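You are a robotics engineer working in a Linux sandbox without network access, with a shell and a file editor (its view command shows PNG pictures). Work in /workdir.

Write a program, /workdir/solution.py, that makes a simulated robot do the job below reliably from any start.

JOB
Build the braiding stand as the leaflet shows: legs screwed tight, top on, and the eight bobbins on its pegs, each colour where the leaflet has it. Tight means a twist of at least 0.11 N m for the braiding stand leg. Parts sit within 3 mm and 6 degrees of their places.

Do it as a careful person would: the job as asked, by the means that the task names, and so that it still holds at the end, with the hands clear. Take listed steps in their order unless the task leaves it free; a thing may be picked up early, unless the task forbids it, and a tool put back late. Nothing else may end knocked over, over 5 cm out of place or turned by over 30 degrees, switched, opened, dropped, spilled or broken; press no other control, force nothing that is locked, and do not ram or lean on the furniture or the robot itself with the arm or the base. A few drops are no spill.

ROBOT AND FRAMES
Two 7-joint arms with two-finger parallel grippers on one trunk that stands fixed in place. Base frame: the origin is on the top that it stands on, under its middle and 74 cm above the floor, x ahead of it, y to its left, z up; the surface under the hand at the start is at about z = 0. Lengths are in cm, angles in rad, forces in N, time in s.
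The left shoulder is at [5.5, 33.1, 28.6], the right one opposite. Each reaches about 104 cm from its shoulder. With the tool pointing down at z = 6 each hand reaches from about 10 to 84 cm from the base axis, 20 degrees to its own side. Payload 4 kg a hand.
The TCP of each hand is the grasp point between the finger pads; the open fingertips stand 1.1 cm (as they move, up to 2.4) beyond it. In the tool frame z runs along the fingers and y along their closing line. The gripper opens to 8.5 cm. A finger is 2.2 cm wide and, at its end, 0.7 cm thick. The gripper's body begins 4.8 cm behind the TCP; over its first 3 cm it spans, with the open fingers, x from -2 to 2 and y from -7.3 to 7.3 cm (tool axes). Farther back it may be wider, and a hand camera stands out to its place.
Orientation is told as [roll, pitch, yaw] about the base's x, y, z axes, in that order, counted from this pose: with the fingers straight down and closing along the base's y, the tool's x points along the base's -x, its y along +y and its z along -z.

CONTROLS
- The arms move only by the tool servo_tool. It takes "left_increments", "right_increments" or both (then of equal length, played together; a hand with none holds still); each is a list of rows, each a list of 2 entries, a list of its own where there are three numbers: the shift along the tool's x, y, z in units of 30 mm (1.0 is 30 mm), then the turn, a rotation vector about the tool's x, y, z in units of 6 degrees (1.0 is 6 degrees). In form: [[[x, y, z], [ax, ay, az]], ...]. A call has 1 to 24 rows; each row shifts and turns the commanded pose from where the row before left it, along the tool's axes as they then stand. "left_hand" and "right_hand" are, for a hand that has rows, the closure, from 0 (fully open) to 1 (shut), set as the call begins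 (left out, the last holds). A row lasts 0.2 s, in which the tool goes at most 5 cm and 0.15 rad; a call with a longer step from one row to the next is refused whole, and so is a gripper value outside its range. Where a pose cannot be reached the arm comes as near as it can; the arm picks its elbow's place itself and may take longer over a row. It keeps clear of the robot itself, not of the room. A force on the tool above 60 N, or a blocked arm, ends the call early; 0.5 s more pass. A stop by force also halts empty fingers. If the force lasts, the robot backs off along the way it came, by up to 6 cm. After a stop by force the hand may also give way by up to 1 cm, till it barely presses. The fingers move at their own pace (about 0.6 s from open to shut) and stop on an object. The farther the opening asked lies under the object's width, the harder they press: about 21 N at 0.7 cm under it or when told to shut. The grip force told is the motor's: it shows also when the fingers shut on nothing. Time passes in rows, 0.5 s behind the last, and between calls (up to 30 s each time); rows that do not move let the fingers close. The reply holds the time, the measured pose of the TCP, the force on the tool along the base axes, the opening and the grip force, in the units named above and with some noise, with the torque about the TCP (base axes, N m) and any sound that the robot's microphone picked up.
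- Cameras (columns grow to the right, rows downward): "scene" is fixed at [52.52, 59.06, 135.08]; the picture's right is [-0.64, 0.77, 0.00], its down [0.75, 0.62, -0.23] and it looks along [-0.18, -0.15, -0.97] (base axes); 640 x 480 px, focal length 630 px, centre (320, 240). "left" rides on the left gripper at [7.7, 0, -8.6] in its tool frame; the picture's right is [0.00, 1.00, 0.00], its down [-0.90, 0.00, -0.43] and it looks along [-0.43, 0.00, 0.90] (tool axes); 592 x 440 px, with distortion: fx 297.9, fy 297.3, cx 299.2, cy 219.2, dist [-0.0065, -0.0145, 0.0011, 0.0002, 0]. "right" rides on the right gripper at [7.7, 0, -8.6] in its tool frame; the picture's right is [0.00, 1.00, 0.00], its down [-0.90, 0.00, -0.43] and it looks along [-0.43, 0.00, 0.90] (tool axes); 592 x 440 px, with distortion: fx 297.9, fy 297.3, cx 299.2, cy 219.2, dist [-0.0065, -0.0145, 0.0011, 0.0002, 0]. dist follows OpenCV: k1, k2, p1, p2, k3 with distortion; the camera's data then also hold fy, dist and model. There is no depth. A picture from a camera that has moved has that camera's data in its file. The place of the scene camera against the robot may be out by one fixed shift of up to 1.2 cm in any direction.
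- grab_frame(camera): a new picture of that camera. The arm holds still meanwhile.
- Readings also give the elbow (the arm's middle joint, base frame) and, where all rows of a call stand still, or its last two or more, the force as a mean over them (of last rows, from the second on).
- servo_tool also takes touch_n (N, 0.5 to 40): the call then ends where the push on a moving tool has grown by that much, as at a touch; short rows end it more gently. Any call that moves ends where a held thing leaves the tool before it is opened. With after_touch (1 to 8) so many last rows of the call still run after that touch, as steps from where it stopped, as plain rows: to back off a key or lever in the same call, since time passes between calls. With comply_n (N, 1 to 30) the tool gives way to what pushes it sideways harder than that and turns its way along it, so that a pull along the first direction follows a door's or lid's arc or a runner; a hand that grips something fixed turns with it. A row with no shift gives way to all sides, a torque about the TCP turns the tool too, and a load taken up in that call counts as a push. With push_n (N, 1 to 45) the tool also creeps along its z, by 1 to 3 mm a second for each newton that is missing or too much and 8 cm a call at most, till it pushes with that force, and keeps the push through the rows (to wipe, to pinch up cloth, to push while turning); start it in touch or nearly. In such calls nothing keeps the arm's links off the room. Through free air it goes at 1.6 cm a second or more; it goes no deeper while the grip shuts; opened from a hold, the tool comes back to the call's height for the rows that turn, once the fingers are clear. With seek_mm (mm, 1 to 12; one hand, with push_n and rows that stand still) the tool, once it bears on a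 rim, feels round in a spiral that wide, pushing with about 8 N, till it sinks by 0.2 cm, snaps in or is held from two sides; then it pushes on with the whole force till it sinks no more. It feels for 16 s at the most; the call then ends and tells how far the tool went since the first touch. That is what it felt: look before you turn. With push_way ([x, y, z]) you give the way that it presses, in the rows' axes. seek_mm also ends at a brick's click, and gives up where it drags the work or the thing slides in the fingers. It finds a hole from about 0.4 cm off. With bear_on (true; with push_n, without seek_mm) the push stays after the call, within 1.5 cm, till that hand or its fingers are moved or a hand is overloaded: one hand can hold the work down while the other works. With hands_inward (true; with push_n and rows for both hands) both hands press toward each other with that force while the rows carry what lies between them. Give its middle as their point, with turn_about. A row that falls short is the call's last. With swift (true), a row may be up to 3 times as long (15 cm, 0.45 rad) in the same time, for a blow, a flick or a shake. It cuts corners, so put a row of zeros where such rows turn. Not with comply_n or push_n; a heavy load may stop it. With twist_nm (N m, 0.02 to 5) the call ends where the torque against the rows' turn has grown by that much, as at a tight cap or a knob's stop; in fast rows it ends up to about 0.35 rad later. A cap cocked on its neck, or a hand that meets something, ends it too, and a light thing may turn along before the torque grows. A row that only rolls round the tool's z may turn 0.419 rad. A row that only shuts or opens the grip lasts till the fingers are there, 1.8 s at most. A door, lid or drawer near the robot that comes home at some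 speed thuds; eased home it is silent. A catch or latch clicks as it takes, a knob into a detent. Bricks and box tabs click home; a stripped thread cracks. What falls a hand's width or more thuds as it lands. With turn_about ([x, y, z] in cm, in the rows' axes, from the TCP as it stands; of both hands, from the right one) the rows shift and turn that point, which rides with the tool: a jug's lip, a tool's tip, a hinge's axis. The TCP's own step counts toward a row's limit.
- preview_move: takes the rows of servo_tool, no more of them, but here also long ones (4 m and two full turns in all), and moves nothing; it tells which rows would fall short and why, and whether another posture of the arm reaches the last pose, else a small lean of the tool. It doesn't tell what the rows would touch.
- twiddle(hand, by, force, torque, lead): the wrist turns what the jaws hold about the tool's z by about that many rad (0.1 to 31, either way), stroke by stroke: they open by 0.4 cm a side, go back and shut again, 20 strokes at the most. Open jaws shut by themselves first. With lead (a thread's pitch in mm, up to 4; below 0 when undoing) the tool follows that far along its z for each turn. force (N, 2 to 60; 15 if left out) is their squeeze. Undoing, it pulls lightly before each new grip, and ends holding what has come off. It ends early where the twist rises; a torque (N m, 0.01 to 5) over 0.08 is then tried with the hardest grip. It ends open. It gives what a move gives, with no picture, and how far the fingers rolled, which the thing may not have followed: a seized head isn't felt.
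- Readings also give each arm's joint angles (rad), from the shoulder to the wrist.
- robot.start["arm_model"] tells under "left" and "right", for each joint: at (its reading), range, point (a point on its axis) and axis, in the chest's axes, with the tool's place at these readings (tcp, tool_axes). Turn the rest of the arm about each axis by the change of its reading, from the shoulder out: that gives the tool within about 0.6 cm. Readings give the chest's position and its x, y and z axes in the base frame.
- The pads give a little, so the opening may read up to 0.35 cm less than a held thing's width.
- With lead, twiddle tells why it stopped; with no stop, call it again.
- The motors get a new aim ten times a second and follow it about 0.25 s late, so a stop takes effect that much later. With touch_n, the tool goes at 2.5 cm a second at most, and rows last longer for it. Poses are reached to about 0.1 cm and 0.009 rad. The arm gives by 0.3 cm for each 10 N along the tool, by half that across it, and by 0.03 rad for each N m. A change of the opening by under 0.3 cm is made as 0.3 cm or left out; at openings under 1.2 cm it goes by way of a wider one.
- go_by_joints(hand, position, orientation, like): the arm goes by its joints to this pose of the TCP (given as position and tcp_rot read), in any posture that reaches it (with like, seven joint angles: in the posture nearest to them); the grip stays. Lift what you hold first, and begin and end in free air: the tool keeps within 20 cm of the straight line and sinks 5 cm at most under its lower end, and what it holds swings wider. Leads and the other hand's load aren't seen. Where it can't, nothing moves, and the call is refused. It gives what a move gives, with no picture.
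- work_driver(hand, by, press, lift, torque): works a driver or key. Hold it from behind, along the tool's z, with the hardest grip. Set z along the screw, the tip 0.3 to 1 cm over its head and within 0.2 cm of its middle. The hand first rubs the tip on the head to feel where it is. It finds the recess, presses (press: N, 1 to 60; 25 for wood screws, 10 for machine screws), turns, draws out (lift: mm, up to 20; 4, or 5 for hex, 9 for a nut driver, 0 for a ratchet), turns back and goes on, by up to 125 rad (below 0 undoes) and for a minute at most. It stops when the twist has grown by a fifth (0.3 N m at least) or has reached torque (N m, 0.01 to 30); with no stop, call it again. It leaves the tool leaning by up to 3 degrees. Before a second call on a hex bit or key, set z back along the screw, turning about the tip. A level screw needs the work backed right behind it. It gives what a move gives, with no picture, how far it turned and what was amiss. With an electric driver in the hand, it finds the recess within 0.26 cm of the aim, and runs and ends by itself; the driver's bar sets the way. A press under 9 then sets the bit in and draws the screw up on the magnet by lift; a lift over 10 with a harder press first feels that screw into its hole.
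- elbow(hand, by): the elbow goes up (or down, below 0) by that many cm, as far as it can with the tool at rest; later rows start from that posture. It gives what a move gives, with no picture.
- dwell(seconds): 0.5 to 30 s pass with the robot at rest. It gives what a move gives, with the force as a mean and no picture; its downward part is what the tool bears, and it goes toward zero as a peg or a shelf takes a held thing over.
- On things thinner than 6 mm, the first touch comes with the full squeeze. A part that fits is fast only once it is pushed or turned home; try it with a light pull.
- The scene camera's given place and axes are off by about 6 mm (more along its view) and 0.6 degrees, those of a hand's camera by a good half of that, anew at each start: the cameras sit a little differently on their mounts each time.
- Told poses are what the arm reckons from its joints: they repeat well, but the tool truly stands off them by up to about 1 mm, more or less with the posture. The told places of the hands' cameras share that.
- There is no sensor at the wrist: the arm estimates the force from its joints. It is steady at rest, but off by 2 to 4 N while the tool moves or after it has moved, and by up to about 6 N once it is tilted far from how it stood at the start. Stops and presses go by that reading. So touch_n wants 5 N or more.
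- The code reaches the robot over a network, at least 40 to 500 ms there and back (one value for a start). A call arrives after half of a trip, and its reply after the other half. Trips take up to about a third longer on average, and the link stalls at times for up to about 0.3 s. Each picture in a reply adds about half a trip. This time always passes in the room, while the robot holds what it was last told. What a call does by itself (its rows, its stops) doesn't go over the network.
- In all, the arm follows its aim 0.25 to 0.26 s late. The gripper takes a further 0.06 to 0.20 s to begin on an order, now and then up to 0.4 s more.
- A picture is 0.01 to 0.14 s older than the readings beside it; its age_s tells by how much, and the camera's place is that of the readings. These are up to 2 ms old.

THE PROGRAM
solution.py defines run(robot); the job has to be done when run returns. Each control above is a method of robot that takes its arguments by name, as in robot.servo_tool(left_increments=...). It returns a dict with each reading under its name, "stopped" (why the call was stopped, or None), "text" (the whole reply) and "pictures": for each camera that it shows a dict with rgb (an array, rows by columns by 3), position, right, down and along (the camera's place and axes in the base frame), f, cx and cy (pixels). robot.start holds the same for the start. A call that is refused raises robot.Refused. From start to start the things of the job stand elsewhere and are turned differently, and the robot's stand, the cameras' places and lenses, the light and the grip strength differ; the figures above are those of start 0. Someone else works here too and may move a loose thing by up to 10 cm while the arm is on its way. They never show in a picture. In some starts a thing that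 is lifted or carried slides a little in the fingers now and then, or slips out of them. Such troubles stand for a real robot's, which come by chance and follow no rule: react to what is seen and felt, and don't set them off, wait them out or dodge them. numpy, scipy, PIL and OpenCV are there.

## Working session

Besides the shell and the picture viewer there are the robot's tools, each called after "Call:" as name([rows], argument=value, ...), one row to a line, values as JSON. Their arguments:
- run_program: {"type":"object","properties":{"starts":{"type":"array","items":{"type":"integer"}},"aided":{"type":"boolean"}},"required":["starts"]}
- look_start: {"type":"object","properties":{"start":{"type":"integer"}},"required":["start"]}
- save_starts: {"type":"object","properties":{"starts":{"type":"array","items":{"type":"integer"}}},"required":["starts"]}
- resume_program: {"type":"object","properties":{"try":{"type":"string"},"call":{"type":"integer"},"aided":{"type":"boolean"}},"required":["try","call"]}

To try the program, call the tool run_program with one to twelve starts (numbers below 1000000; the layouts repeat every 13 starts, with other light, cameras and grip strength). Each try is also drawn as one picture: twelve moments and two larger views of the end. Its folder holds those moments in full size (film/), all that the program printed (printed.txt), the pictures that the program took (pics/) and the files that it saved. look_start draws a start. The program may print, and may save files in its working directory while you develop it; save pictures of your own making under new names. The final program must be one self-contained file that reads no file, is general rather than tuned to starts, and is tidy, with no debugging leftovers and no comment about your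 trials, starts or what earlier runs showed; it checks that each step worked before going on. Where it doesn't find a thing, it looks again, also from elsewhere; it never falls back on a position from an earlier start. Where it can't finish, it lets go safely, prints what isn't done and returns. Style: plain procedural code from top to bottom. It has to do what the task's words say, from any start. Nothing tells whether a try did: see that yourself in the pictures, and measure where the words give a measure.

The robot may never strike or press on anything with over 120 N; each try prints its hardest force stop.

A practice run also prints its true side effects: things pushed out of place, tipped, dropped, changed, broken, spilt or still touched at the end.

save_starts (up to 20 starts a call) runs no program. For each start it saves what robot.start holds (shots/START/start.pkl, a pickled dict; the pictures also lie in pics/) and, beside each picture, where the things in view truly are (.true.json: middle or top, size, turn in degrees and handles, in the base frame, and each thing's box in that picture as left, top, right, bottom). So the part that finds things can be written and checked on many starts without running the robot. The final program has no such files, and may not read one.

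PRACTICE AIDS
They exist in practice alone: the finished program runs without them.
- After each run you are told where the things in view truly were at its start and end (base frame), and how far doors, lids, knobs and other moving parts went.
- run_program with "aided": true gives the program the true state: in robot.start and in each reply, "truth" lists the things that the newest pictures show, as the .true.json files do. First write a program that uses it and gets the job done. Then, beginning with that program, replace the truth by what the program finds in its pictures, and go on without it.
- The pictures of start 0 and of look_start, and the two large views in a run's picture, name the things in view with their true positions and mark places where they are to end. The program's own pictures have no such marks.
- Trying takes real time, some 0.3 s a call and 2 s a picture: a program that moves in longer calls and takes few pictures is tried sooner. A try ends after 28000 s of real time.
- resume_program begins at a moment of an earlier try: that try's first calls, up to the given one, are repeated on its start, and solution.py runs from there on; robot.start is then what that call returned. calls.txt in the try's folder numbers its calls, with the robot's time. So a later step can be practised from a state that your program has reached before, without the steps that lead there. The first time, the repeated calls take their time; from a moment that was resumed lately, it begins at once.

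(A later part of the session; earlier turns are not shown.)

```bash
cd /workdir; ls; ls runs | tail -20; wc -l src/*.py; cat src/a_head.py src/b_plan.py src/c_move.py
```

```text
dev
pics
runs
shots
solution.py
src
start0
v
013_start206
013_start207
013_start208
013_start209
013_start210
013_start211
014_start300
014_start301
014_start302
014_start303
014_start304
014_start305
014_start306
014_start307
014_start308
014_start309
014_start310
014_start311
015_start300
015_start310
   75 src/a_head.py
  202 src/b_plan.py
  109 src/c_move.py
  145 src/d_see.py
  188 src/e_find.py
  401 src/f_steps.py
 1120 total
"""Build the braiding stand: four legs, eight bobbins, then the top.

The left arm does the work and finds everything with its own camera.
Lengths are in cm, angles in rad, all in the base frame unless said otherwise.
A "stance" is a tool pose with a level closing line: (x, y, z, azimuth, tilt).
The azimuth is the side that the camera is on; a negative tilt lifts that side.
"""
from types import SimpleNamespace

import cv2
import numpy as np
from scipy.sparse import csr_matrix
from scipy.sparse.csgraph import dijkstra
from scipy.spatial.transform import Rotation

# The kit.
FOOT_R, FOOT_H = 11.8, 2.2
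LEG_CIRCLE, PEG_CIRCLE = 5.2, 9.21
PEG_R, PEG_TOP = 0.38, 4.6
LEG_R, LEG_BODY, STUD, TENON = 1.1, 18.0, 1.1, 1.6
PITCH, THREAD = 0.125, 0.375
RACK_H, RACK_SHOULDER = 4.4, 19.9
BOBBIN_R, BOBBIN_H, TRAY_FLOOR = 1.8, 3.4, 0.4
TOP_R, TOP_H, TOP_BORE = 7.8, 1.6, 2.0
SEAT = FOOT_H + LEG_BODY
HOLE_ORDER, PEG_ORDER = (1, 0, 2, 3), (4, 3, 2, 1, 0, 7, 6, 5)

# The parts. A shape is a set of posts (x, y, radius, bottom, top), where one without height is a drawn circle.
# The balls (x, y, z, radius) are the room that a part takes up, its play is how it may shift and tilt in the fingers.
# A leg is measured from the shoulder under its tenon, the other parts from their undersides.
LEG = SimpleNamespace(
    name="leg", width=2.2, end=-LEG_BODY - STUD, play=(0.2, 0.2, 0.3, 0.01, 0.01, 0),
    shape=np.array([(0, 0, 1.09, -17.9, -0.1), (0, 0, 0.5, 0, 1.39), (0, 0, 0.32, 1.6, 1.6)]),
    balls=np.array([(0, 0, z, 1.2) for z in np.linspace(-17.9, 0.5, 14)]))
BOBBIN = SimpleNamespace(
    name="bobbin", width=3.6, end=0, play=(0.2, 0.2, 0.3, 0.02, 0.02, 0),
    shape=np.array([(0, 0, 1.8, 2.95, 3.15), (0, 0, 1.6, 0.5, 2.9), (0, 0, 1.8, 0.25, 0.45)]
                   + [(0, 0, radius, 3.37, 3.37) for radius in (1.38, 0.65, 0.4)]),
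    balls=np.array([(0, 0, 1.2, 1.9), (0, 0, 2.2, 1.9)]))
TOP = SimpleNamespace(
    name="top", width=5.9, end=0, play=(0.3, 0.3, 0.3, 0.02, 0.02, 0.02),
    shape=np.array([(0, 0, 7.78, 0.3, 1.45), (0, 0, 2.57, 1.58, 1.58)]
                   + [(x, y, 0.53, 1.58, 1.58) for x in (-3.677, 3.677) for y in (-3.677, 3.677)]),
    balls=np.array([(r * np.cos(a), r * np.sin(a), 0.8, 1.6) for r in (3, 6.6) for a in np.arange(0, 6.2, 0.39)]))

# The arm.
UPPER_ARM, FOREARM, WRIST = 42.1, 31.4, 30.95
FULL_OPENING = 8.5
UP = np.array([0.0, 0.0, 1.0])
DOWN_POSE = np.diag([-1.0, 1.0, -1.0])
STILL = [[0, 0, 0], [0, 0, 0]]

# The grips: the leg's height, the bobbin's place between the pads and its height, the top's distance and height.
LEG_GRIP = 18.5
PINCH, BOBBIN_GRIP = (0, 0, 1.6), 2.1
BOBBIN_TILTS = np.radians([-64, -58, -52, -46, -40, -34, -28])
TOP_GRIP, TOP_GRIP_Z = 4.73, 2.2

# Where the hand looks from: (bearing from the shoulder in degrees, reach, height), and stances before the leaflet.
LOOKOUTS = [(10, 25, 32), (-45, 25, 36), (-78, 23, 36), (62, 28, 32), (-22, 33, 33), (40, 36, 32), (85, 32, 30), (-62, 34, 37)]
READING_STANCES = [(14, 53, 23, 0.15, 0.75), (17, 48, 26, 0.0, 0.7), (14, 58, 22, 0.45, 0.8)]

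# The pictures: each colour's range of hue and its least saturation, and the contrast of a faint edge.
HUES = {"wood": (11, 40, 0.16), "yellow": (41, 68, 0.3), "green": (90, 160, 0.22), "blue": (205, 250, 0.3), "red": (-22, 10, 0.3)}
FAINT = 0.12
# How the leaflet's printed colours differ from the brown that they stand on.
INKS = {"yellow": (0.35, 0.46, -0.81), "blue": (-0.65, -0.1, 0.75), "red": (0.78, -0.6, -0.18), "green": (-0.76, 0.64, 0.12)}
CELL = 0.25
TABLE = np.dstack(np.meshgrid(np.arange(-4, 50, CELL), np.arange(-22, 82, CELL), 0.0, indexing="ij"))


class Trouble(Exception):
    """A step did not work."""


# ---------------------------------------------------------------- geometry

def wrap(angle, period=2 * np.pi):
    return (angle + period / 2) % period - period / 2


def heading(angle):
    angle = np.asarray(angle, float)
    return np.stack([np.cos(angle), np.sin(angle), 0 * angle], -1)


def turn(vector):
    return Rotation.from_rotvec(vector).as_matrix()


def turn_between(a, b):
    """The rotation vector that takes axes a to axes b, in a's frame."""
    return Rotation.from_matrix(a.T @ b).as_rotvec()


def axes_of(stance):
    stance = np.asarray(stance, float)
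    side, tilt = heading(stance[..., 3]), stance[..., 4, None]
    x = side * np.cos(tilt) - UP * np.sin(tilt)
    z = -side * np.sin(tilt) - UP * np.cos(tilt)
    return np.stack([x, np.cross(z, x), z], -1)


def stance_at(point, azimuth, tilt, offset=(0, 0, 0)):
    """The stance that puts the tool-frame point `offset` at `point`."""
    stance = np.array([*point, azimuth, tilt], float)
    stance[:3] -= axes_of(stance) @ offset
    return stance


def raised(stance, by):
    return stance + [0, 0, by, 0, 0]


def ring(pose, radius, count):
    """Places spread round a disc's pose (x, y, yaw), half a step off its yaw."""
    angles = pose[2] + (np.arange(count) + 0.5) * 2 * np.pi / count
    return pose[:2] + radius * heading(angles)[:, :2]


# ---------------------------------------------------------------- planning

def joints_for(job, stances, flipped):
    """Joint angles of the left arm, elbow up and wrist plain or flipped, and the slack to their limits."""
    stances = np.atleast_2d(stances)
    axes = axes_of(stances)
    wrist = stances[:, :3] - WRIST * axes[:, :, 2] - job.shoulder
    bearing = np.arctan2(wrist[:, 1], wrist[:, 0])
    span = np.linalg.norm(wrist, axis=1)
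    bend = np.arccos(np.clip((span ** 2 - UPPER_ARM ** 2 - FOREARM ** 2) / (2 * UPPER_ARM * FOREARM), -1, 1))
    lean = np.arccos(wrist[:, 2] / span) - np.arctan2(FOREARM * np.sin(bend), UPPER_ARM + FOREARM * np.cos(bend))
    forearm = Rotation.from_euler("ZY", np.stack([bearing, lean + bend], 1)).as_matrix()
    hand = forearm.transpose(0, 2, 1) @ axes
    sign = -1 if flipped else 1
    twist = np.arctan2(sign * hand[:, 1, 2], sign * hand[:, 0, 2])
    flex = np.arccos(np.clip(hand[:, 2, 2], -1, 1))
    roll = np.arctan2(-sign * hand[:, 2, 1], sign * hand[:, 2, 0])
    slack = np.min([2.49 - bend, bend - 0.3, 1.97 - flex, flex - 0.2, 2.9 - abs(twist), 2.9 - abs(roll),
                    2.4 - abs(bearing), (np.hypot(wrist[:, 0], wrist[:, 1]) - 11) / 20], axis=0)
    return np.stack([-bearing, lean, 0 * lean, bend, twist, sign * flex, roll], 1), slack


def unwound(job, stance, flipped):
    """The same stance, with the whole turns of its azimuth as the wrist has to make them."""
    joints = joints_for(job, stance, flipped)[0][0]
    near = -joints[0] - joints[4] - joints[6]
    return np.array([*stance[:3], near + wrap(stance[3] - near), stance[4]])


def fingertip(opening):
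    return np.interp(opening, [3.5, 5, 6.5, 8.5], [2.4, 2.25, 1.9, 1.1])


def hand_balls(opening):
    """The hand as balls (x, y, z, radius) in the tool frame."""
    half, tip = opening / 2, fingertip(opening)
    elbow = np.array([np.interp(opening, [0, 3.5, 8.5], [5.1, 5.8, 6.1]), np.interp(opening, [0, 3.5, 8.5], [-6.4, -7, -8.5])])
    balls = [(5, 0, -11.3, 1), (5.9, 0, -15, 2.3), (0, 0, -31, 5.5)] + [(0, 0, z, 3.9) for z in np.arange(-12.5, -28, -3)]
    for s in (-1, 1):
        for x in (-0.7, 0.7):
            balls += [(x, s * (half + 0.35), tip - z, 0.4) for z in (0.4, 1.4)]
            balls += [(x, s * (half + 0.9), tip - z, 0.45) for z in (1.0, 1.8, 2.6, 3.4)]
        balls += [(0, s * (half + 0.75), tip - z, 0.6) for z in (1.2, 2.4)]
        for y, z in np.linspace([half + 1.7, tip - 4.7], elbow, 5):
            balls.append((0, s * y, z, 1.2 if z > -4 else 0.95))
        for y, z in np.linspace([half + 1.0, tip - 4.5], [1.3, -7.6], 4):
            balls += [(x, s * y, z, 0.8) for x in (-1.2, 1.2)]
        balls += [(0, s * 3.8, -8.2, 1.6), (0, s, -6.6, 1.9), (0, s * 2, -8.6, 2), (s * 2.2, 0, -11.2, 1.8),
                  (-4.3, s * 0.8, -9, 1.5), (-4.3, s * 0.8, -11, 1.5), (8, s * 0.7, -9.6, 1.9), (5.9, s * 2.4, -15, 2.3)]
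    return np.array(balls)


def obstacles(job):
    """Everything known to stand on the table, as posts (x, y, radius, bottom, top)."""
    x, y, z = job.shoulder
    posts = [(x, y, 5.7, 0, 75), (x, y, 7.3, z - 7, z + 9), (-2, 0, 7.5, 0, 100)]
    if job.foot is not None:
        posts.append((*job.foot[:2], FOOT_R, 0, FOOT_H))
        for k, peg in enumerate(ring(job.foot, PEG_CIRCLE, 8)):
            posts.append((*peg, BOBBIN_R, 0, FOOT_H + BOBBIN_H) if k in job.pegged else (*peg, PEG_R, 0, PEG_TOP))
        posts += [(*ring(job.foot, LEG_CIRCLE, 4)[k], LEG_R, 0, FOOT_H + LEG_BODY + TENON) for k in job.screwed]
        if job.topped:
            posts.append((*job.foot[:2], TOP_R, FOOT_H + LEG_BODY, FOOT_H + LEG_BODY + TOP_H))
    if job.top is not None:
        posts.append((*job.top[:2], TOP_R, 0, TOP_H))
    posts += [(*hole, 3.7, 0, RACK_H) for hole in job.rack]
    posts += [(*leg, LEG_R, 0, RACK_SHOULDER + TENON) for leg in job.legs]
    posts += [(*bobbin.at[:2], BOBBIN_R, 0, bobbin.at[2]) for bobbin in job.bobbins]
    return np.array(posts)


def clearance(stances, balls, posts):
    """The narrowest gap between the balls and the posts, the table or the leaflet behind the arm."""
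    stances = np.atleast_2d(stances)
    at = (stances[:, None, :3] + balls[:, :3] @ axes_of(stances).transpose(0, 2, 1)).astype(np.float32)
    gap = np.minimum(at[..., 2], 0.94 * at[..., 0] + 0.33 * np.minimum(at[..., 2], 34))
    for x, y, radius, bottom, top in posts.astype(np.float32):
        out = np.hypot(at[..., 0] - x, at[..., 1] - y) - radius
        over = np.maximum(at[..., 2] - top, bottom - at[..., 2])
        gap = np.minimum(gap, np.minimum(np.maximum(out, over), 0) + np.hypot(out.clip(0), over.clip(0)))
    return (gap - balls[:, 3]).min(1)


def distance(a, b):
    return np.linalg.norm((a - b) * [1, 1, 1, 12, 20], axis=-1)


def find_route(job, start, goal, balls):
    """The shortest chain of stances from start to goal that keeps clear and in reach."""
    posts = obstacles(job)
    ends = np.array([start, goal])
    end_gap, end_slack = clearance(ends, balls, posts), joints_for(job, ends, job.flipped)[1]

    def good(stances):
        away = distance(stances[:, None], ends)
        gap = np.minimum(1.4, (end_gap - 0.2 + 0.1 * (away - 3).clip(0)).min(1))
        slack = np.minimum(0, (end_slack - 0.02 + 0.004 * away).min(1))
        return (clearance(stances, balls, posts) >= gap) & (joints_for(job, stances, job.flipped)[1] >= slack)

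    def open_way(a, b):
        stances = np.linspace(a, b, int(distance(a, b) / 1.2) + 3)
        return abs(np.diff(joints_for(job, stances, job.flipped)[0], axis=0)).max() < 0.6 and good(stances).all()

    if open_way(start, goal):
        return [start, goal]
    random = np.random.default_rng(len(posts))
    back = axes_of(ends)[:, :, 2]
    near = [end + [*(way * [-b, -b, 0] + UP * u), 0, 0] for end, way in zip(ends, back)
            for b in (0, 3, 6, 10) for u in (0, 3, 7, 12, 18) if b or u]
    for count, spread in ((300, 1.0), (700, 1.3), (1100, 1.8)):
        share = random.random((12 * count, 1)) * 1.2 - 0.1
        mixed = start + share.clip(0, 1) * (goal - start)
        mixed[::2, :3] += WRIST * (axes_of(mixed)[:, :, 2] - back[0] - share * (back[1] - back[0]))[::2]
        mixed += random.normal(size=mixed.shape) * [7, 7, 0, 0.3, 0.1] * spread * random.random(share.shape) ** 0.5
        mixed[:, 2] += 16 * spread * random.random(len(mixed)) ** 3
        nodes = np.vstack([near, mixed[joints_for(job, mixed, job.flipped)[1] > 0][:4 * count]])
        nodes = np.vstack([ends, nodes[good(nodes)][:count]])
        length = distance(nodes[:, None], nodes)
        cost = length * (1 + length / 12) * (1 + (nodes[:, None, 2] + nodes[:, 2]) / 40) * (length < 16)
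        tried = set()
        for _ in range(count):
            before = dijkstra(csr_matrix(cost), indices=1, return_predecessors=True)[1]
            if before[0] < 0:
                break
            chain = [0]
            while chain[-1] != 1:
                chain.append(before[chain[-1]])
            steps = set(zip(chain, chain[1:]))
            blocked = [(a, b) for a, b in steps - tried if not open_way(nodes[a], nodes[b])]
            tried |= steps
            for a, b in blocked:
                cost[a, b] = cost[b, a] = 0
            if not blocked:
                route = [0]
                while route[-1] < len(chain) - 1:
                    route.append(next(k for k in range(len(chain) - 1, route[-1], -1)
                                      if k == route[-1] + 1 or open_way(nodes[chain[route[-1]]], nodes[chain[k]])))
                return [nodes[chain[k]] for k in route]
    raise Trouble("there is no clear way for the hand")


def rate_stances(job, point, tilts, offset, opening, lift, posts, flipped):
    """Stances that put `offset` on `point`, from all sides, each with the room it has there and `lift` higher."""
    stances = np.array([stance_at(point, azimuth, tilt, offset) for tilt in tilts for azimuth in np.radians(np.arange(0, 360, 4))])
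    slack = np.min([joints_for(job, raised(stances, by), flipped)[1] for by in (0, lift)], axis=0)
    stances, slack = stances[slack > 0], slack[slack > 0]
    if not len(stances):
        return stances, slack
    room = np.min([clearance(raised(stances, by), hand_balls(opening), posts) for by in (0, lift / 2, lift)], axis=0)
    return stances, np.minimum(room, 0.3 + 5 * slack)


def gate(job, flipped):
    """A stance high in front of the arm, where the wrist is nearly straight and can be flipped."""
    return stance_at(job.shoulder + [29, 3, 25], 0.1, -1.38 if flipped else -0.52, (0, 0, -WRIST))


# ---------------------------------------------------------------- moving

def tool_pose(job, hand="left"):
    reading = job.reading
    axes = Rotation.from_euler("xyz", reading[hand + "_tcp_rot"]).as_matrix() @ DOWN_POSE
    return np.array(reading[hand + "_position"], float), axes


def stance_now(job):
    place, axes = tool_pose(job)
    azimuth = np.arctan2(axes[0, 1], -axes[1, 1])
    tilt = np.arctan2(-axes[:, 2] @ heading(azimuth), -axes[2, 2])
    return unwound(job, np.array([*place, azimuth, tilt]), job.flipped)


def pose_of(stance):
    return np.array(stance[:3], float), axes_of(stance)


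def rows_through(poses):
    return [[(a.T @ (q - p) / 3).tolist(), (turn_between(a, b) / np.radians(6)).tolist()]
            for (p, a), (q, b) in zip(poses, poses[1:])]


def send(job, rows, hand="left", **options):
    """Play the rows; tell whether they ran to their end."""
    for first in range(0, len(rows), 24):
        job.reading = job.robot.servo_tool(**{hand + "_increments": rows[first:first + 24]}, **options)
        if job.reading["stopped"] or "out of reach" in job.reading["text"]:
            return False
    return True


def glide(job, place, axes, step=2.5, rest=0, hand="left", **options):
    """Go straight to a pose."""
    start, start_axes = tool_pose(job, hand)
    vector = turn_between(start_axes, axes)
    count = int(max(np.linalg.norm(place - start) / step, np.linalg.norm(vector) / 0.13)) + 1
    poses = [(start + t * (place - start), start_axes @ turn(t * vector)) for t in np.linspace(0, 1, count + 1)]
    return send(job, rows_through(poses) + [STILL] * rest, hand, **options)


def settle(job, place, axes, points=((0, 0, 0),), within=0.06):
    """Nudge the tool until these tool-frame points are where the pose puts them."""
    for _ in range(3):
        now, now_axes = tool_pose(job)
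        if np.linalg.norm(now - place + np.array(points) @ (now_axes - axes).T, axis=1).max() < within:
            return
        glide(job, place, axes, step=1.0, rest=1)


def set_opening(job, opening):
    send(job, [STILL], left_hand=float(np.clip(1 - opening / FULL_OPENING, 0, 1)))


def load_pose(job):
    place, axes = tool_pose(job)
    return place + axes @ job.held.place, axes @ job.held.axes


def hand_and_load(job):
    balls = hand_balls(job.reading["left_opening"])
    if job.held is None:
        return balls
    load = job.held.part.balls
    return np.vstack([balls, np.column_stack([job.held.place + load[:, :3] @ job.held.axes.T, load[:, 3]])])


def shift(job, way, step=1.5, **options):
    """Move the tool straight without turning it."""
    place, axes = tool_pose(job)
    return glide(job, place + way, axes, step, **options)


def follow(job, route):
    """Move along a route, the slower the less room there is."""
    balls, posts = hand_and_load(job), obstacles(job)
    poses = [tool_pose(job)]
    for a, b in zip(route, route[1:]):
        stances = np.linspace(a, b, int(distance(a, b) / 0.8) + 2)
        step = np.clip(1.2 * clearance(stances, balls, posts), 1.0, 3.0 if job.held else 4.2)
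        change = abs(stances[1] - stances[0])
        rows = np.maximum(np.linalg.norm(change[:3]) / step, np.hypot(*change[3:]) / (0.11 if job.held else 0.135))
        clock = np.cumsum(rows) - rows[0]
        shares = np.interp(np.linspace(0, clock[-1], int(clock[-1]) + 2), clock, np.linspace(0, 1, len(clock)))
        poses += [pose_of(a + share * (b - a)) for share in [*shares[1:], 1]]
    return send(job, rows_through(poses))


def go_by_joints(job, stance, flipped):
    angles = Rotation.from_matrix(axes_of(stance) @ DOWN_POSE).as_euler("xyz")
    job.reading = job.robot.go_by_joints(hand="left", position=stance[:3].tolist(), orientation=angles.tolist(),
                                         like=joints_for(job, stance, flipped)[0][0].tolist())
    job.flipped = flipped


def travel(job, goal, flipped=False):
    """Bring the hand to a stance by a clear way, flipping the wrist where needed."""
    def leg_to(target):
        if not follow(job, find_route(job, stance_now(job), unwound(job, target, job.flipped), hand_and_load(job))):
            raise Trouble("the arm stopped on its way: " + str(job.reading["stopped"] or "out of reach"))

    twist = joints_for(job, goal, flipped)[0][0, 4]
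    if flipped != job.flipped or (flipped and twist * job.reading["left_joint angles"][4] < 0):
        leg_to(gate(job, job.flipped))
        go_by_joints(job, gate(job, flipped), flipped)
    leg_to(goal)
```

```bash
cd /workdir; cat src/d_see.py src/e_find.py
```

```text
# ---------------------------------------------------------------- seeing

def look(job):
    """Take a picture with the left hand's camera and prepare its colours and edges."""
    picture = job.robot.grab_frame(camera="left")["pictures"]["left"]
    rgb = cv2.GaussianBlur(picture["rgb"].astype(np.float32), (0, 0), 0.7) + 1
    if job.grey is None:
        job.grey = np.median((rgb / rgb.mean(2, keepdims=True))[:260].reshape(-1, 3), axis=0)
    rgb /= job.grey * np.percentile(rgb[:260], 70)
    hue, saturation, value = cv2.split(cv2.cvtColor(rgb, cv2.COLOR_RGB2HSV))
    colours = {name: (((hue - low) % 360 < high - low) & (saturation > least) & (value > 0.16)).astype(np.float32)
               for name, (low, high, least) in HUES.items()}
    tone = np.log(rgb + 0.15)
    tone = 2 * tone - 1.3 * tone.mean(2, keepdims=True)
    across, down = cv2.Sobel(tone, -1, 1, 0) / 4, cv2.Sobel(tone, -1, 0, 1) / 4
    edges = np.dstack([(across ** 2 - down ** 2).sum(2), 2 * (across * down).sum(2)])
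    edges /= (across ** 2 + down ** 2).sum(2, keepdims=True) + FAINT ** 2
    view = SimpleNamespace(picture=picture, colours=colours, value=value, tone=tone, edges=edges)
    aim(view, job.mount)
    place, axes = tool_pose(job)
    half, tip = job.reading["left_opening"] / 2, fingertip(job.reading["left_opening"])
    hand = ((value < 0.5) & (saturation < 0.3)).astype(np.uint8)
    hand[:int(project(view, place + 2.6 * axes[:, 2] + 1.1 * axes[:, 0])[1])] = 0
    for side in (-1, 1):
        pad = [(x, side * (half + y), tip - z) for x in (-1.1, 1.1) for y in (0.1, 0.8) for z in (0, 3.8)]
        cv2.fillConvexPoly(hand, cv2.convexHull(project(view, place + pad @ axes.T).astype(np.int32)), 1)
    hand[[0, -1]] = hand[:, [0, -1]] = 1
    view.open = 1 - cv2.dilate(cv2.morphologyEx(hand, cv2.MORPH_CLOSE, np.ones((7, 7))), np.ones((5, 5))).astype(np.float32)
    return view


def aim(view, mount):
    """Set the view's place and axes: as told, put right by the error of the camera's mount."""
    told = np.array([view.picture[name] for name in ("right", "down", "along")]).T
    view.place, view.axes = view.picture["position"] + told @ mount[:3], told @ turn(mount[3:])


def project(view, points):
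    lens, seen = view.picture, (points - view.place) @ view.axes
    x, y = (seen[..., k] / seen[..., 2].clip(0.5) for k in (0, 1))
    k1, k2, p1, p2, k3 = lens["dist"]
    r2 = (x * x + y * y).clip(0, 2)
    gain = 1 + r2 * (k1 + r2 * (k2 + r2 * k3))
    pixels = np.stack([lens["f"] * (x * gain + 2 * p1 * x * y + p2 * (r2 + 2 * x * x)) + lens["cx"],
                       lens["fy"] * (y * gain + 2 * p2 * x * y + p1 * (r2 + 2 * y * y)) + lens["cy"]], -1)
    return np.where(seen[..., 2:] > 0.5, pixels, -999)


def sample(image, pixels):
    flat = np.resize(pixels.astype(np.float32), (pixels.size // 2000 + 1, 1000, 2))
    values = cv2.remap(image, flat, None, cv2.INTER_LINEAR).reshape(-1, *image.shape[2:])
    return values[:pixels.size // 2].reshape(*pixels.shape[:-1], *image.shape[2:])


def hidden(points, eye, posts):
    """Which points lie behind a post, as seen from the eye."""
    way, behind = eye - points, np.zeros(points.shape[:-1], bool)
    rise = np.where(abs(way[..., 2]) < 1e-6, 1e-6, way[..., 2])
    low, high = points.reshape(-1, 3).min(0), points.reshape(-1, 3).max(0)
    middle, sight = (low + high)[:2] / 2, np.reshape(eye, (-1, 3))[:, :2] - (low + high)[:2] / 2
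    for x, y, radius, bottom, top in posts:
        passing = ((([x, y] - middle) @ sight.T) / ((sight ** 2).sum(1) + 1e-9)).clip(0, 1)[:, None] * sight + middle - [x, y]
        if top - bottom > 0.1 and np.linalg.norm(passing, axis=1).min() < radius + np.linalg.norm((high - low)[:2]) / 2:
            off = points[..., :2] - [x, y]
            ends = (bottom + 0.03 - points[..., 2]) / rise, (top - 0.03 - points[..., 2]) / rise
            first, last = np.minimum(*ends).clip(0, 1), np.maximum(*ends).clip(0, 1)
            nearest = (-(off * way[..., :2]).sum(-1) / ((way[..., :2] ** 2).sum(-1) + 1e-9)).clip(first, last)
            behind |= (last > first) & (np.linalg.norm(off + nearest[..., None] * way[..., :2], axis=-1) < radius - 0.02)
    return behind


def outline(view, shape, places, axes, posts):
    """Points on the edges of a shape at each of its poses, their pixels, their normals and how much each counts."""
    eye = ((view.place - places)[:, None] @ axes)
    points, steps = [], []
    for x, y, radius, bottom, top in shape:
        round_about = heading(np.linspace(0, 2 * np.pi, int(14 + 9 * radius), endpoint=False))
        for z in {bottom, top}:
            points.append(0 * eye + [x, y, z] + radius * round_about)
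            steps.append(0 * eye + np.cross(UP, round_about) * 2 * np.pi * radius / len(round_about))
        if top - bottom > 1:
            heights, step = np.linspace(bottom + 0.2, top - 0.2, int(4 + 1.5 * (top - bottom)), retstep=True)
            toward = np.arctan2(eye[..., 1] - y, eye[..., 0] - x)
            aside = np.arccos(radius / np.hypot(eye[..., 0] - x, eye[..., 1] - y).clip(radius))
            for side in (-1, 1):
                points.append([x, y, 0] + radius * heading(toward + side * aside) + heights[:, None] * UP)
                steps.append(0 * points[-1] + step * UP * (aside[..., None] > 0))
    points, steps = np.concatenate(points, 1), np.concatenate(steps, 1)
    counts = ~hidden(points, eye, shape)
    points, steps = places[:, None] + points @ axes.transpose(0, 2, 1), steps @ axes.transpose(0, 2, 1)
    pixels = project(view, points)
    along = (project(view, points + 0.01 * steps) - pixels) * 100
    length = np.linalg.norm(along, axis=-1) + 1e-9
    counts = counts * ~hidden(points, view.place, posts) * (sample(view.open, pixels) > 0.99) * (length / 3).clip(0, 1)
    return points, pixels, along[..., ::-1] * [1, -1] / length[..., None], counts


def match(views, shape, places, axes, posts, blur):
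    """How well the edges in the views bear out each pose, from about 0 to 1."""
    axes = np.broadcast_to(axes, (len(places), 3, 3))
    score, total = 0, 8
    for view in views:
        _, pixels, normals, counts = outline(view, shape, places, axes, posts)
        edges = sample(cv2.GaussianBlur(view.edges, (0, 0), blur), pixels)
        x, y = normals[..., 0], normals[..., 1]
        score, total = score + (counts * (edges[..., 0] * (x * x - y * y) + edges[..., 1] * 2 * x * y)).sum(1), total + counts.sum(1)
    return score / total


def fit(job, views, shape, place, axes, spread, posts, reaches=(6, 3, 2), with_mount=False):
    """Draw a shape onto the edges in the views; `spread` tells how far it may shift and turn.

    Gives the pose, the share of its edges that were found, and how many edge points were in sight."""
    scale = np.array([*spread, *with_mount * np.array([0.4, 0.4, 0.4, 0.008, 0.008, 0.008])])
    gone = np.zeros(12)
    for reach in reaches:
        offsets, parts = np.arange(-reach - 1.5, reach + 1.6, 0.5), []
        for view in views:
            points, pixels, normals, counts = (a[0] for a in outline(view, shape, place[None], axes[None], posts))
            points, pixels, normals, counts = (a[counts > 0] for a in (points, pixels, normals, counts))
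            tones = sample(view.tone, pixels[:, None] + offsets[:, None] * normals[:, None])
            seen = (points - view.place) @ view.axes
            slope = np.column_stack([normals, -(normals * seen[:, :2]).sum(1) / seen[:, 2]]) * view.picture["f"] / seen[:, 2:]
            turned = slope @ view.axes.T
            parts.append((np.linalg.norm(tones[:, 4:] - tones[:, :-4], axis=2), counts,
                          np.hstack([turned, np.cross(points - place, turned), -slope, -np.cross(seen, slope)]) * scale))
        steps, counts, slopes = (np.concatenate(a) for a in zip(*parts))
        before, peak, after = steps[:, :-2], steps[:, 1:-1], steps[:, 2:]
        strength = (peak > before) * (peak >= after) * peak ** 2 / (peak ** 2 + FAINT ** 2)
        at = offsets[3:-3] + 0.25 * ((after - before) / (2 * peak - before - after).clip(1e-6)).clip(-1, 1)
        change = np.zeros(12)
        for width in np.geomspace(reach / 2, max(reach / 6, 0.6), 7):
            pull = strength * np.exp(-0.5 * ((at - (slopes @ change)[:, None]) / width) ** 2)
            weight = counts / (pull.sum(1) + 0.3)
            change = np.linalg.solve((slopes.T * weight * pull.sum(1)) @ slopes + 2 * np.eye(12),
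                                     slopes.T @ (weight * (pull * at).sum(1)) - 2 * gone)
        gone += change
        place, axes = place + (change * scale)[:3], turn((change * scale)[3:6]) @ axes
        if with_mount:
            job.mount = job.mount + (change * scale)[6:]
            for view in views:
                aim(view, job.mount)
    found = (strength * (abs(at - (slopes @ change)[:, None]) < 1)).max(1)
    return SimpleNamespace(place=place, axes=axes, found=counts @ found / (counts.sum() + 1), sight=counts.sum())

# ---------------------------------------------------------------- finding

def foot_shape(job):
    """The foot with all that is on it."""
    shape = [(0, 0, FOOT_R, 0.1, FOOT_H - 0.1)]
    for k, hole in enumerate(ring(np.zeros(3), LEG_CIRCLE, 4)):
        shape += list(LEG.shape + [*hole, 0, SEAT, SEAT]) if k in job.screwed else [(*hole, r, FOOT_H, FOOT_H) for r in (0.45, 0.79)]
    for k, peg in enumerate(ring(np.zeros(3), PEG_CIRCLE, 8)):
        shape += list(BOBBIN.shape[:4] + [*peg, 0, FOOT_H, FOOT_H]) if k in job.pegged else [(*peg, PEG_R, FOOT_H, PEG_TOP - 0.15)]
    return np.array(shape + list(TOP.shape + [0, 0, 0, SEAT, SEAT]) * job.topped)


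def in_front(job, without, radius):
    """The posts that may hide a thing, leaving out those of the thing itself."""
    posts = obstacles(job)
    return posts[np.linalg.norm(posts[:, :2] - without[:2], axis=1) > radius]


def share(views, colour, points, posts):
    """How often the views show this colour at these points, and how often they show the points at all."""
    hits, sight = 0, 0
    for view in views:
        pixels = project(view, points)
        seen = sample(view.open, pixels) * ~hidden(points, view.place, posts)
        hits, sight = hits + seen * sample(view.colours[colour], pixels), sight + seen
    return hits / (sight + 1e-6), sight


def peaks(score, least, apart, count):
    """The table's best places by this score, the best first."""
    score, places = score.copy(), []
    while len(places) < count and score.max() > least:
        places.append(TABLE[np.unravel_index(score.argmax(), score.shape)].copy())
        score[np.linalg.norm(TABLE - places[-1], axis=2) < apart] = least
    return places


def band(image, inner, outer):
    """The mean of a map of the table over a ring round each place."""
    steps = np.arange(-int(outer / CELL), int(outer / CELL) + 1) * CELL
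    kernel = (np.hypot(steps, steps[:, None]) >= inner) & (np.hypot(steps, steps[:, None]) <= outer)
    return cv2.filter2D(image.astype(np.float32), -1, kernel / kernel.sum(), borderType=cv2.BORDER_CONSTANT)


def patch(centre, radius, step):
    steps = np.arange(-int(radius / step), int(radius / step) + 1) * step
    return centre + np.array([(x, y, 0) for x in steps for y in steps if np.hypot(x, y) <= radius])


def fit_disc(job, views, shape, pose, posts, turns, height=0.0, reach=10):
    """A level disc's pose (x, y, yaw) near the given one, or None."""
    place, doubt = np.array([*pose[:2], height]), 0.0 if job.mount.any() else 1.0
    rim = fit(job, views, shape[:1], place, np.eye(3), (1, 1, doubt, 0, 0, 0), [*posts, *moved(shape[1:], pose, height)], (reach, reach / 2))
    options = turn((pose[2] + np.arange(-turns, turns + 0.01, 0.035))[:, None] * UP)
    scores = match(views, shape[1:], np.tile(rim.place, (len(options), 1)), options, posts, 1.5)
    disc = fit(job, views, shape, rim.place, options[scores.argmax()], (0.5, 0.5, doubt, 0, 0, 0.05), posts, (5, 3, 2))
    print("disc", round(disc.found, 2), round(disc.sight))  # dev
    if disc.found > 0.42 and disc.sight > 60:
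        return np.array([*disc.place[:2], np.arctan2(disc.axes[1, 0], disc.axes[0, 0])])
    return None


def moved(shape, pose, height):
    return np.column_stack([pose[:2] + shape[:, :2] @ turn(pose[2] * UP)[:2, :2].T, shape[:, 2], shape[:, 3:] + height])


def find_disc(job, views, shape, bore, yaw):
    """Search the whole table for a wooden disc of this shape."""
    radius, posts = shape[0, 2], obstacles(job)
    wood, sight = share(views, "wood", TABLE + shape[0, 4] * UP, posts[:3])
    score = band(wood, bore, radius - 0.5) - band(wood, radius + 0.6, radius + 2) - (band(wood, 0, 1) if bore else 0) / 2
    for place in peaks(score, 0.25, 2, 4):
        pose = fit_disc(job, views, shape, np.array([*place[:2], yaw]), posts, np.pi / 4, reach=14)
        if pose is not None:
            return np.array([*pose[:2], yaw + wrap(pose[2] - yaw, np.pi / 2)])
    return None


def fit_bobbin(job, views, colour, centre, radius, floor, posts):
    """The middle of the underside of an upright bobbin near `centre`, or None."""
    places = patch(np.array([*centre[:2], floor]), radius, 0.15)
    label = places[:, None] + heading(np.arange(8) * np.pi / 4) + BOBBIN_H * UP
    scores = match(views, BOBBIN.shape, places, np.eye(3), posts, 1.2) + 0.3 * share(views, colour, label, posts)[0].mean(1)
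    bobbin = fit(job, views, BOBBIN.shape, places[scores.argmax()], np.eye(3), (0.3, 0.3, 0.2, 0, 0, 0), posts, (4, 2, 2))
    shown, sight = share(views, colour, label[scores.argmax()] - places[scores.argmax()] + bobbin.place, posts)
    print("bobbin", round(bobbin.found, 2), round(bobbin.sight), round(shown @ sight / (sight.sum() + 1e-6), 2), bobbin.place.round(2))  # dev
    return bobbin.place if bobbin.found > 0.38 and shown @ sight > 0.8 * max(sight.sum(), 4) else None


def find_bobbins(job, views):
    job.bobbins = []
    posts = obstacles(job)
    for colour in INKS:
        wanted = 2 - sum(job.plan[peg] == colour for peg in job.pegged)
        score = band(share(views, colour, TABLE + 2.8 * UP, posts)[0], 0, 1.8)
        for centre in peaks(score, 0.2, 3.2, wanted + 2):
            if sum(bobbin.colour == colour for bobbin in job.bobbins) < wanted:
                nearest = sorted(views, key=lambda view: np.linalg.norm(project(view, centre) - [300, 170]))[:2]
                place = fit_bobbin(job, nearest, colour, centre, 1.4, TRAY_FLOOR, posts)
                if place is not None:
                    job.bobbins.append(SimpleNamespace(colour=colour, at=place + BOBBIN_H * UP))


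def fit_leg(job, views, centre, radius, posts, height=RACK_SHOULDER):
    """The best fit of an upright leg near `centre`."""
    places = patch(np.array([*centre[:2], height]), radius, 0.12)
    start = places[match(views, LEG.shape, places, np.eye(3), posts, 1.2).argmax()]
    return fit(job, views, LEG.shape, start, np.eye(3), (0.3, 0.3, 0, 0.01, 0.01, 0), posts, (4, 3, 2))


def find_legs(job, views):
    """The places of the legs that still stand in the rack."""
    job.legs = []
    posts = obstacles(job)
    coarse = TABLE[::2, ::2]
    wood, sight = share(views, "wood", coarse[:, :, None] + np.arange(7, 20, 3)[:, None] * UP, posts[:3])
    solid = ((wood * sight).sum(2) > 0.85 * sight.sum(2)) & (sight.sum(2) > 3.5)
    solid = cv2.resize(solid.astype(np.uint8), TABLE.shape[1::-1]) > 0
    solid &= np.linalg.norm(TABLE[..., :2] - job.foot[:2], axis=2) > FOOT_R
    score = np.zeros(solid.shape)
    score[solid] = match(views, LEG.shape, TABLE[solid] + RACK_SHOULDER * UP, np.eye(3), posts, 1.5)
    guesses = peaks(score, 0.1, 2.5, 8)
    for _ in range(4 - len(job.screwed)):
        legs = [fit_leg(job, views, guess, 0.4, obstacles(job)) for guess in guesses]
        best = max(legs, key=lambda leg: leg.found * min(leg.sight, 100), default=None)
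        if best is None or best.found < 0.38:
            break
        print("leg", 0, round(best.found, 2), round(best.sight), best.place.round(2), sorted(round(l.found, 2) for l in legs))  # dev
        job.legs.append(best.place[:2])
        guesses = [guess for guess, leg in zip(guesses, legs) if np.linalg.norm(leg.place - best.place) > 3 and leg.found > 0.25]


def fit_load(job, view):
    """Measure how the held part lies in the fingers; tell whether it is there."""
    part, (place, axes) = job.held.part, load_pose(job)
    places = place + np.arange(-2, 0.5, 0.1)[:, None] * UP
    load = fit(job, [view], part.shape, places[match([view], part.shape, places, axes, [], 1.5).argmax()], axes, part.play, [], (10, 6, 3, 2))
    print("load", round(load.found, 2), round(load.sight), (load.place - place).round(2), np.degrees(load.axes[:2, 2]).round(1))  # dev
    if load.found > 0.35:
        tool, tool_axes = tool_pose(job)
        job.held.place, job.held.axes = tool_axes.T @ (load.place - tool), tool_axes.T @ load.axes
    return load.found > 0.35


def fit_foot(job, view, turns=0.07):
    """Measure the foot anew, near where it was; tell whether it is there."""
    posts = list(in_front(job, job.foot, FOOT_R))
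    if job.held:
        x, y, z = load_pose(job)[0]
        posts += list(job.held.part.shape + [x, y, 0.1, z, z])
    pose = fit_disc(job, [view], foot_shape(job), job.foot, posts, turns)
    if pose is not None:
        job.foot = pose
    return pose is not None


def calibrate(job, views):
    """Work out how the camera truly sits on the hand from views of the foot from several sides."""
    foot = fit(job, views, foot_shape(job), np.array([*job.foot[:2], 0]), turn(job.foot[2] * UP), (1, 1, 0, 0, 0, 0.1),
               in_front(job, job.foot, FOOT_R), (14, 10, 6, 4, 3, 2, 2), with_mount=True)
    print("calibrate", round(foot.found, 2), job.mount.round(3))  # dev
    job.foot = np.array([*foot.place[:2], np.arctan2(foot.axes[1, 0], foot.axes[0, 0])])
    if foot.found < 0.45:
        raise Trouble("the views of the foot do not agree")


def read_plan(view):
    """The colour of each peg, from the leaflet's round picture of the stand from above; None if it is not plain."""
    printed = cv2.morphologyEx(view.colours["wood"].astype(np.uint8), cv2.MORPH_OPEN, np.ones((3, 3)))
    contours = cv2.findContours(printed, cv2.RETR_EXTERNAL, cv2.CHAIN_APPROX_NONE)[0]
    for rim in [cv2.convexHull(contour)[:, 0] for contour in contours if len(contour) > 130]:
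        if len(rim) < 12:
            continue
        centre, sizes, angle = cv2.fitEllipse(rim)
        squeeze = turn(np.radians(angle) * UP)[:2, :2] * np.array(sizes) / 2
        if np.linalg.norm(np.linalg.solve(squeeze, (rim - centre).T), axis=0).std() > 0.03 or min(sizes) < 0.6 * max(sizes):
            continue
        right = np.linalg.solve(squeeze, view.axes[1, :2])
        angles = np.arctan2(right[1], right[0]) + np.pi / 2 - (np.arange(120).reshape(8, 15, 1) + 0.5) * np.pi / 60
        tones = sample(view.tone, centre + (np.linspace(0.66, 0.9, 8)[:, None] * heading(angles)[..., :2]) @ squeeze.T).reshape(8, -1, 3)
        tints = (tones - np.median(tones, axis=(0, 1))).mean(1)
        tints -= tints.mean(1, keepdims=True)
        likeness = tints @ np.array(list(INKS.values())).T / np.linalg.norm(tints, axis=1, keepdims=True)
        plan = [list(INKS)[k] for k in likeness.argmax(1)]
        if likeness.max(1).min() > 0.7 and all(plan.count(name) == 2 for name in INKS):
            return plan
    return None
```

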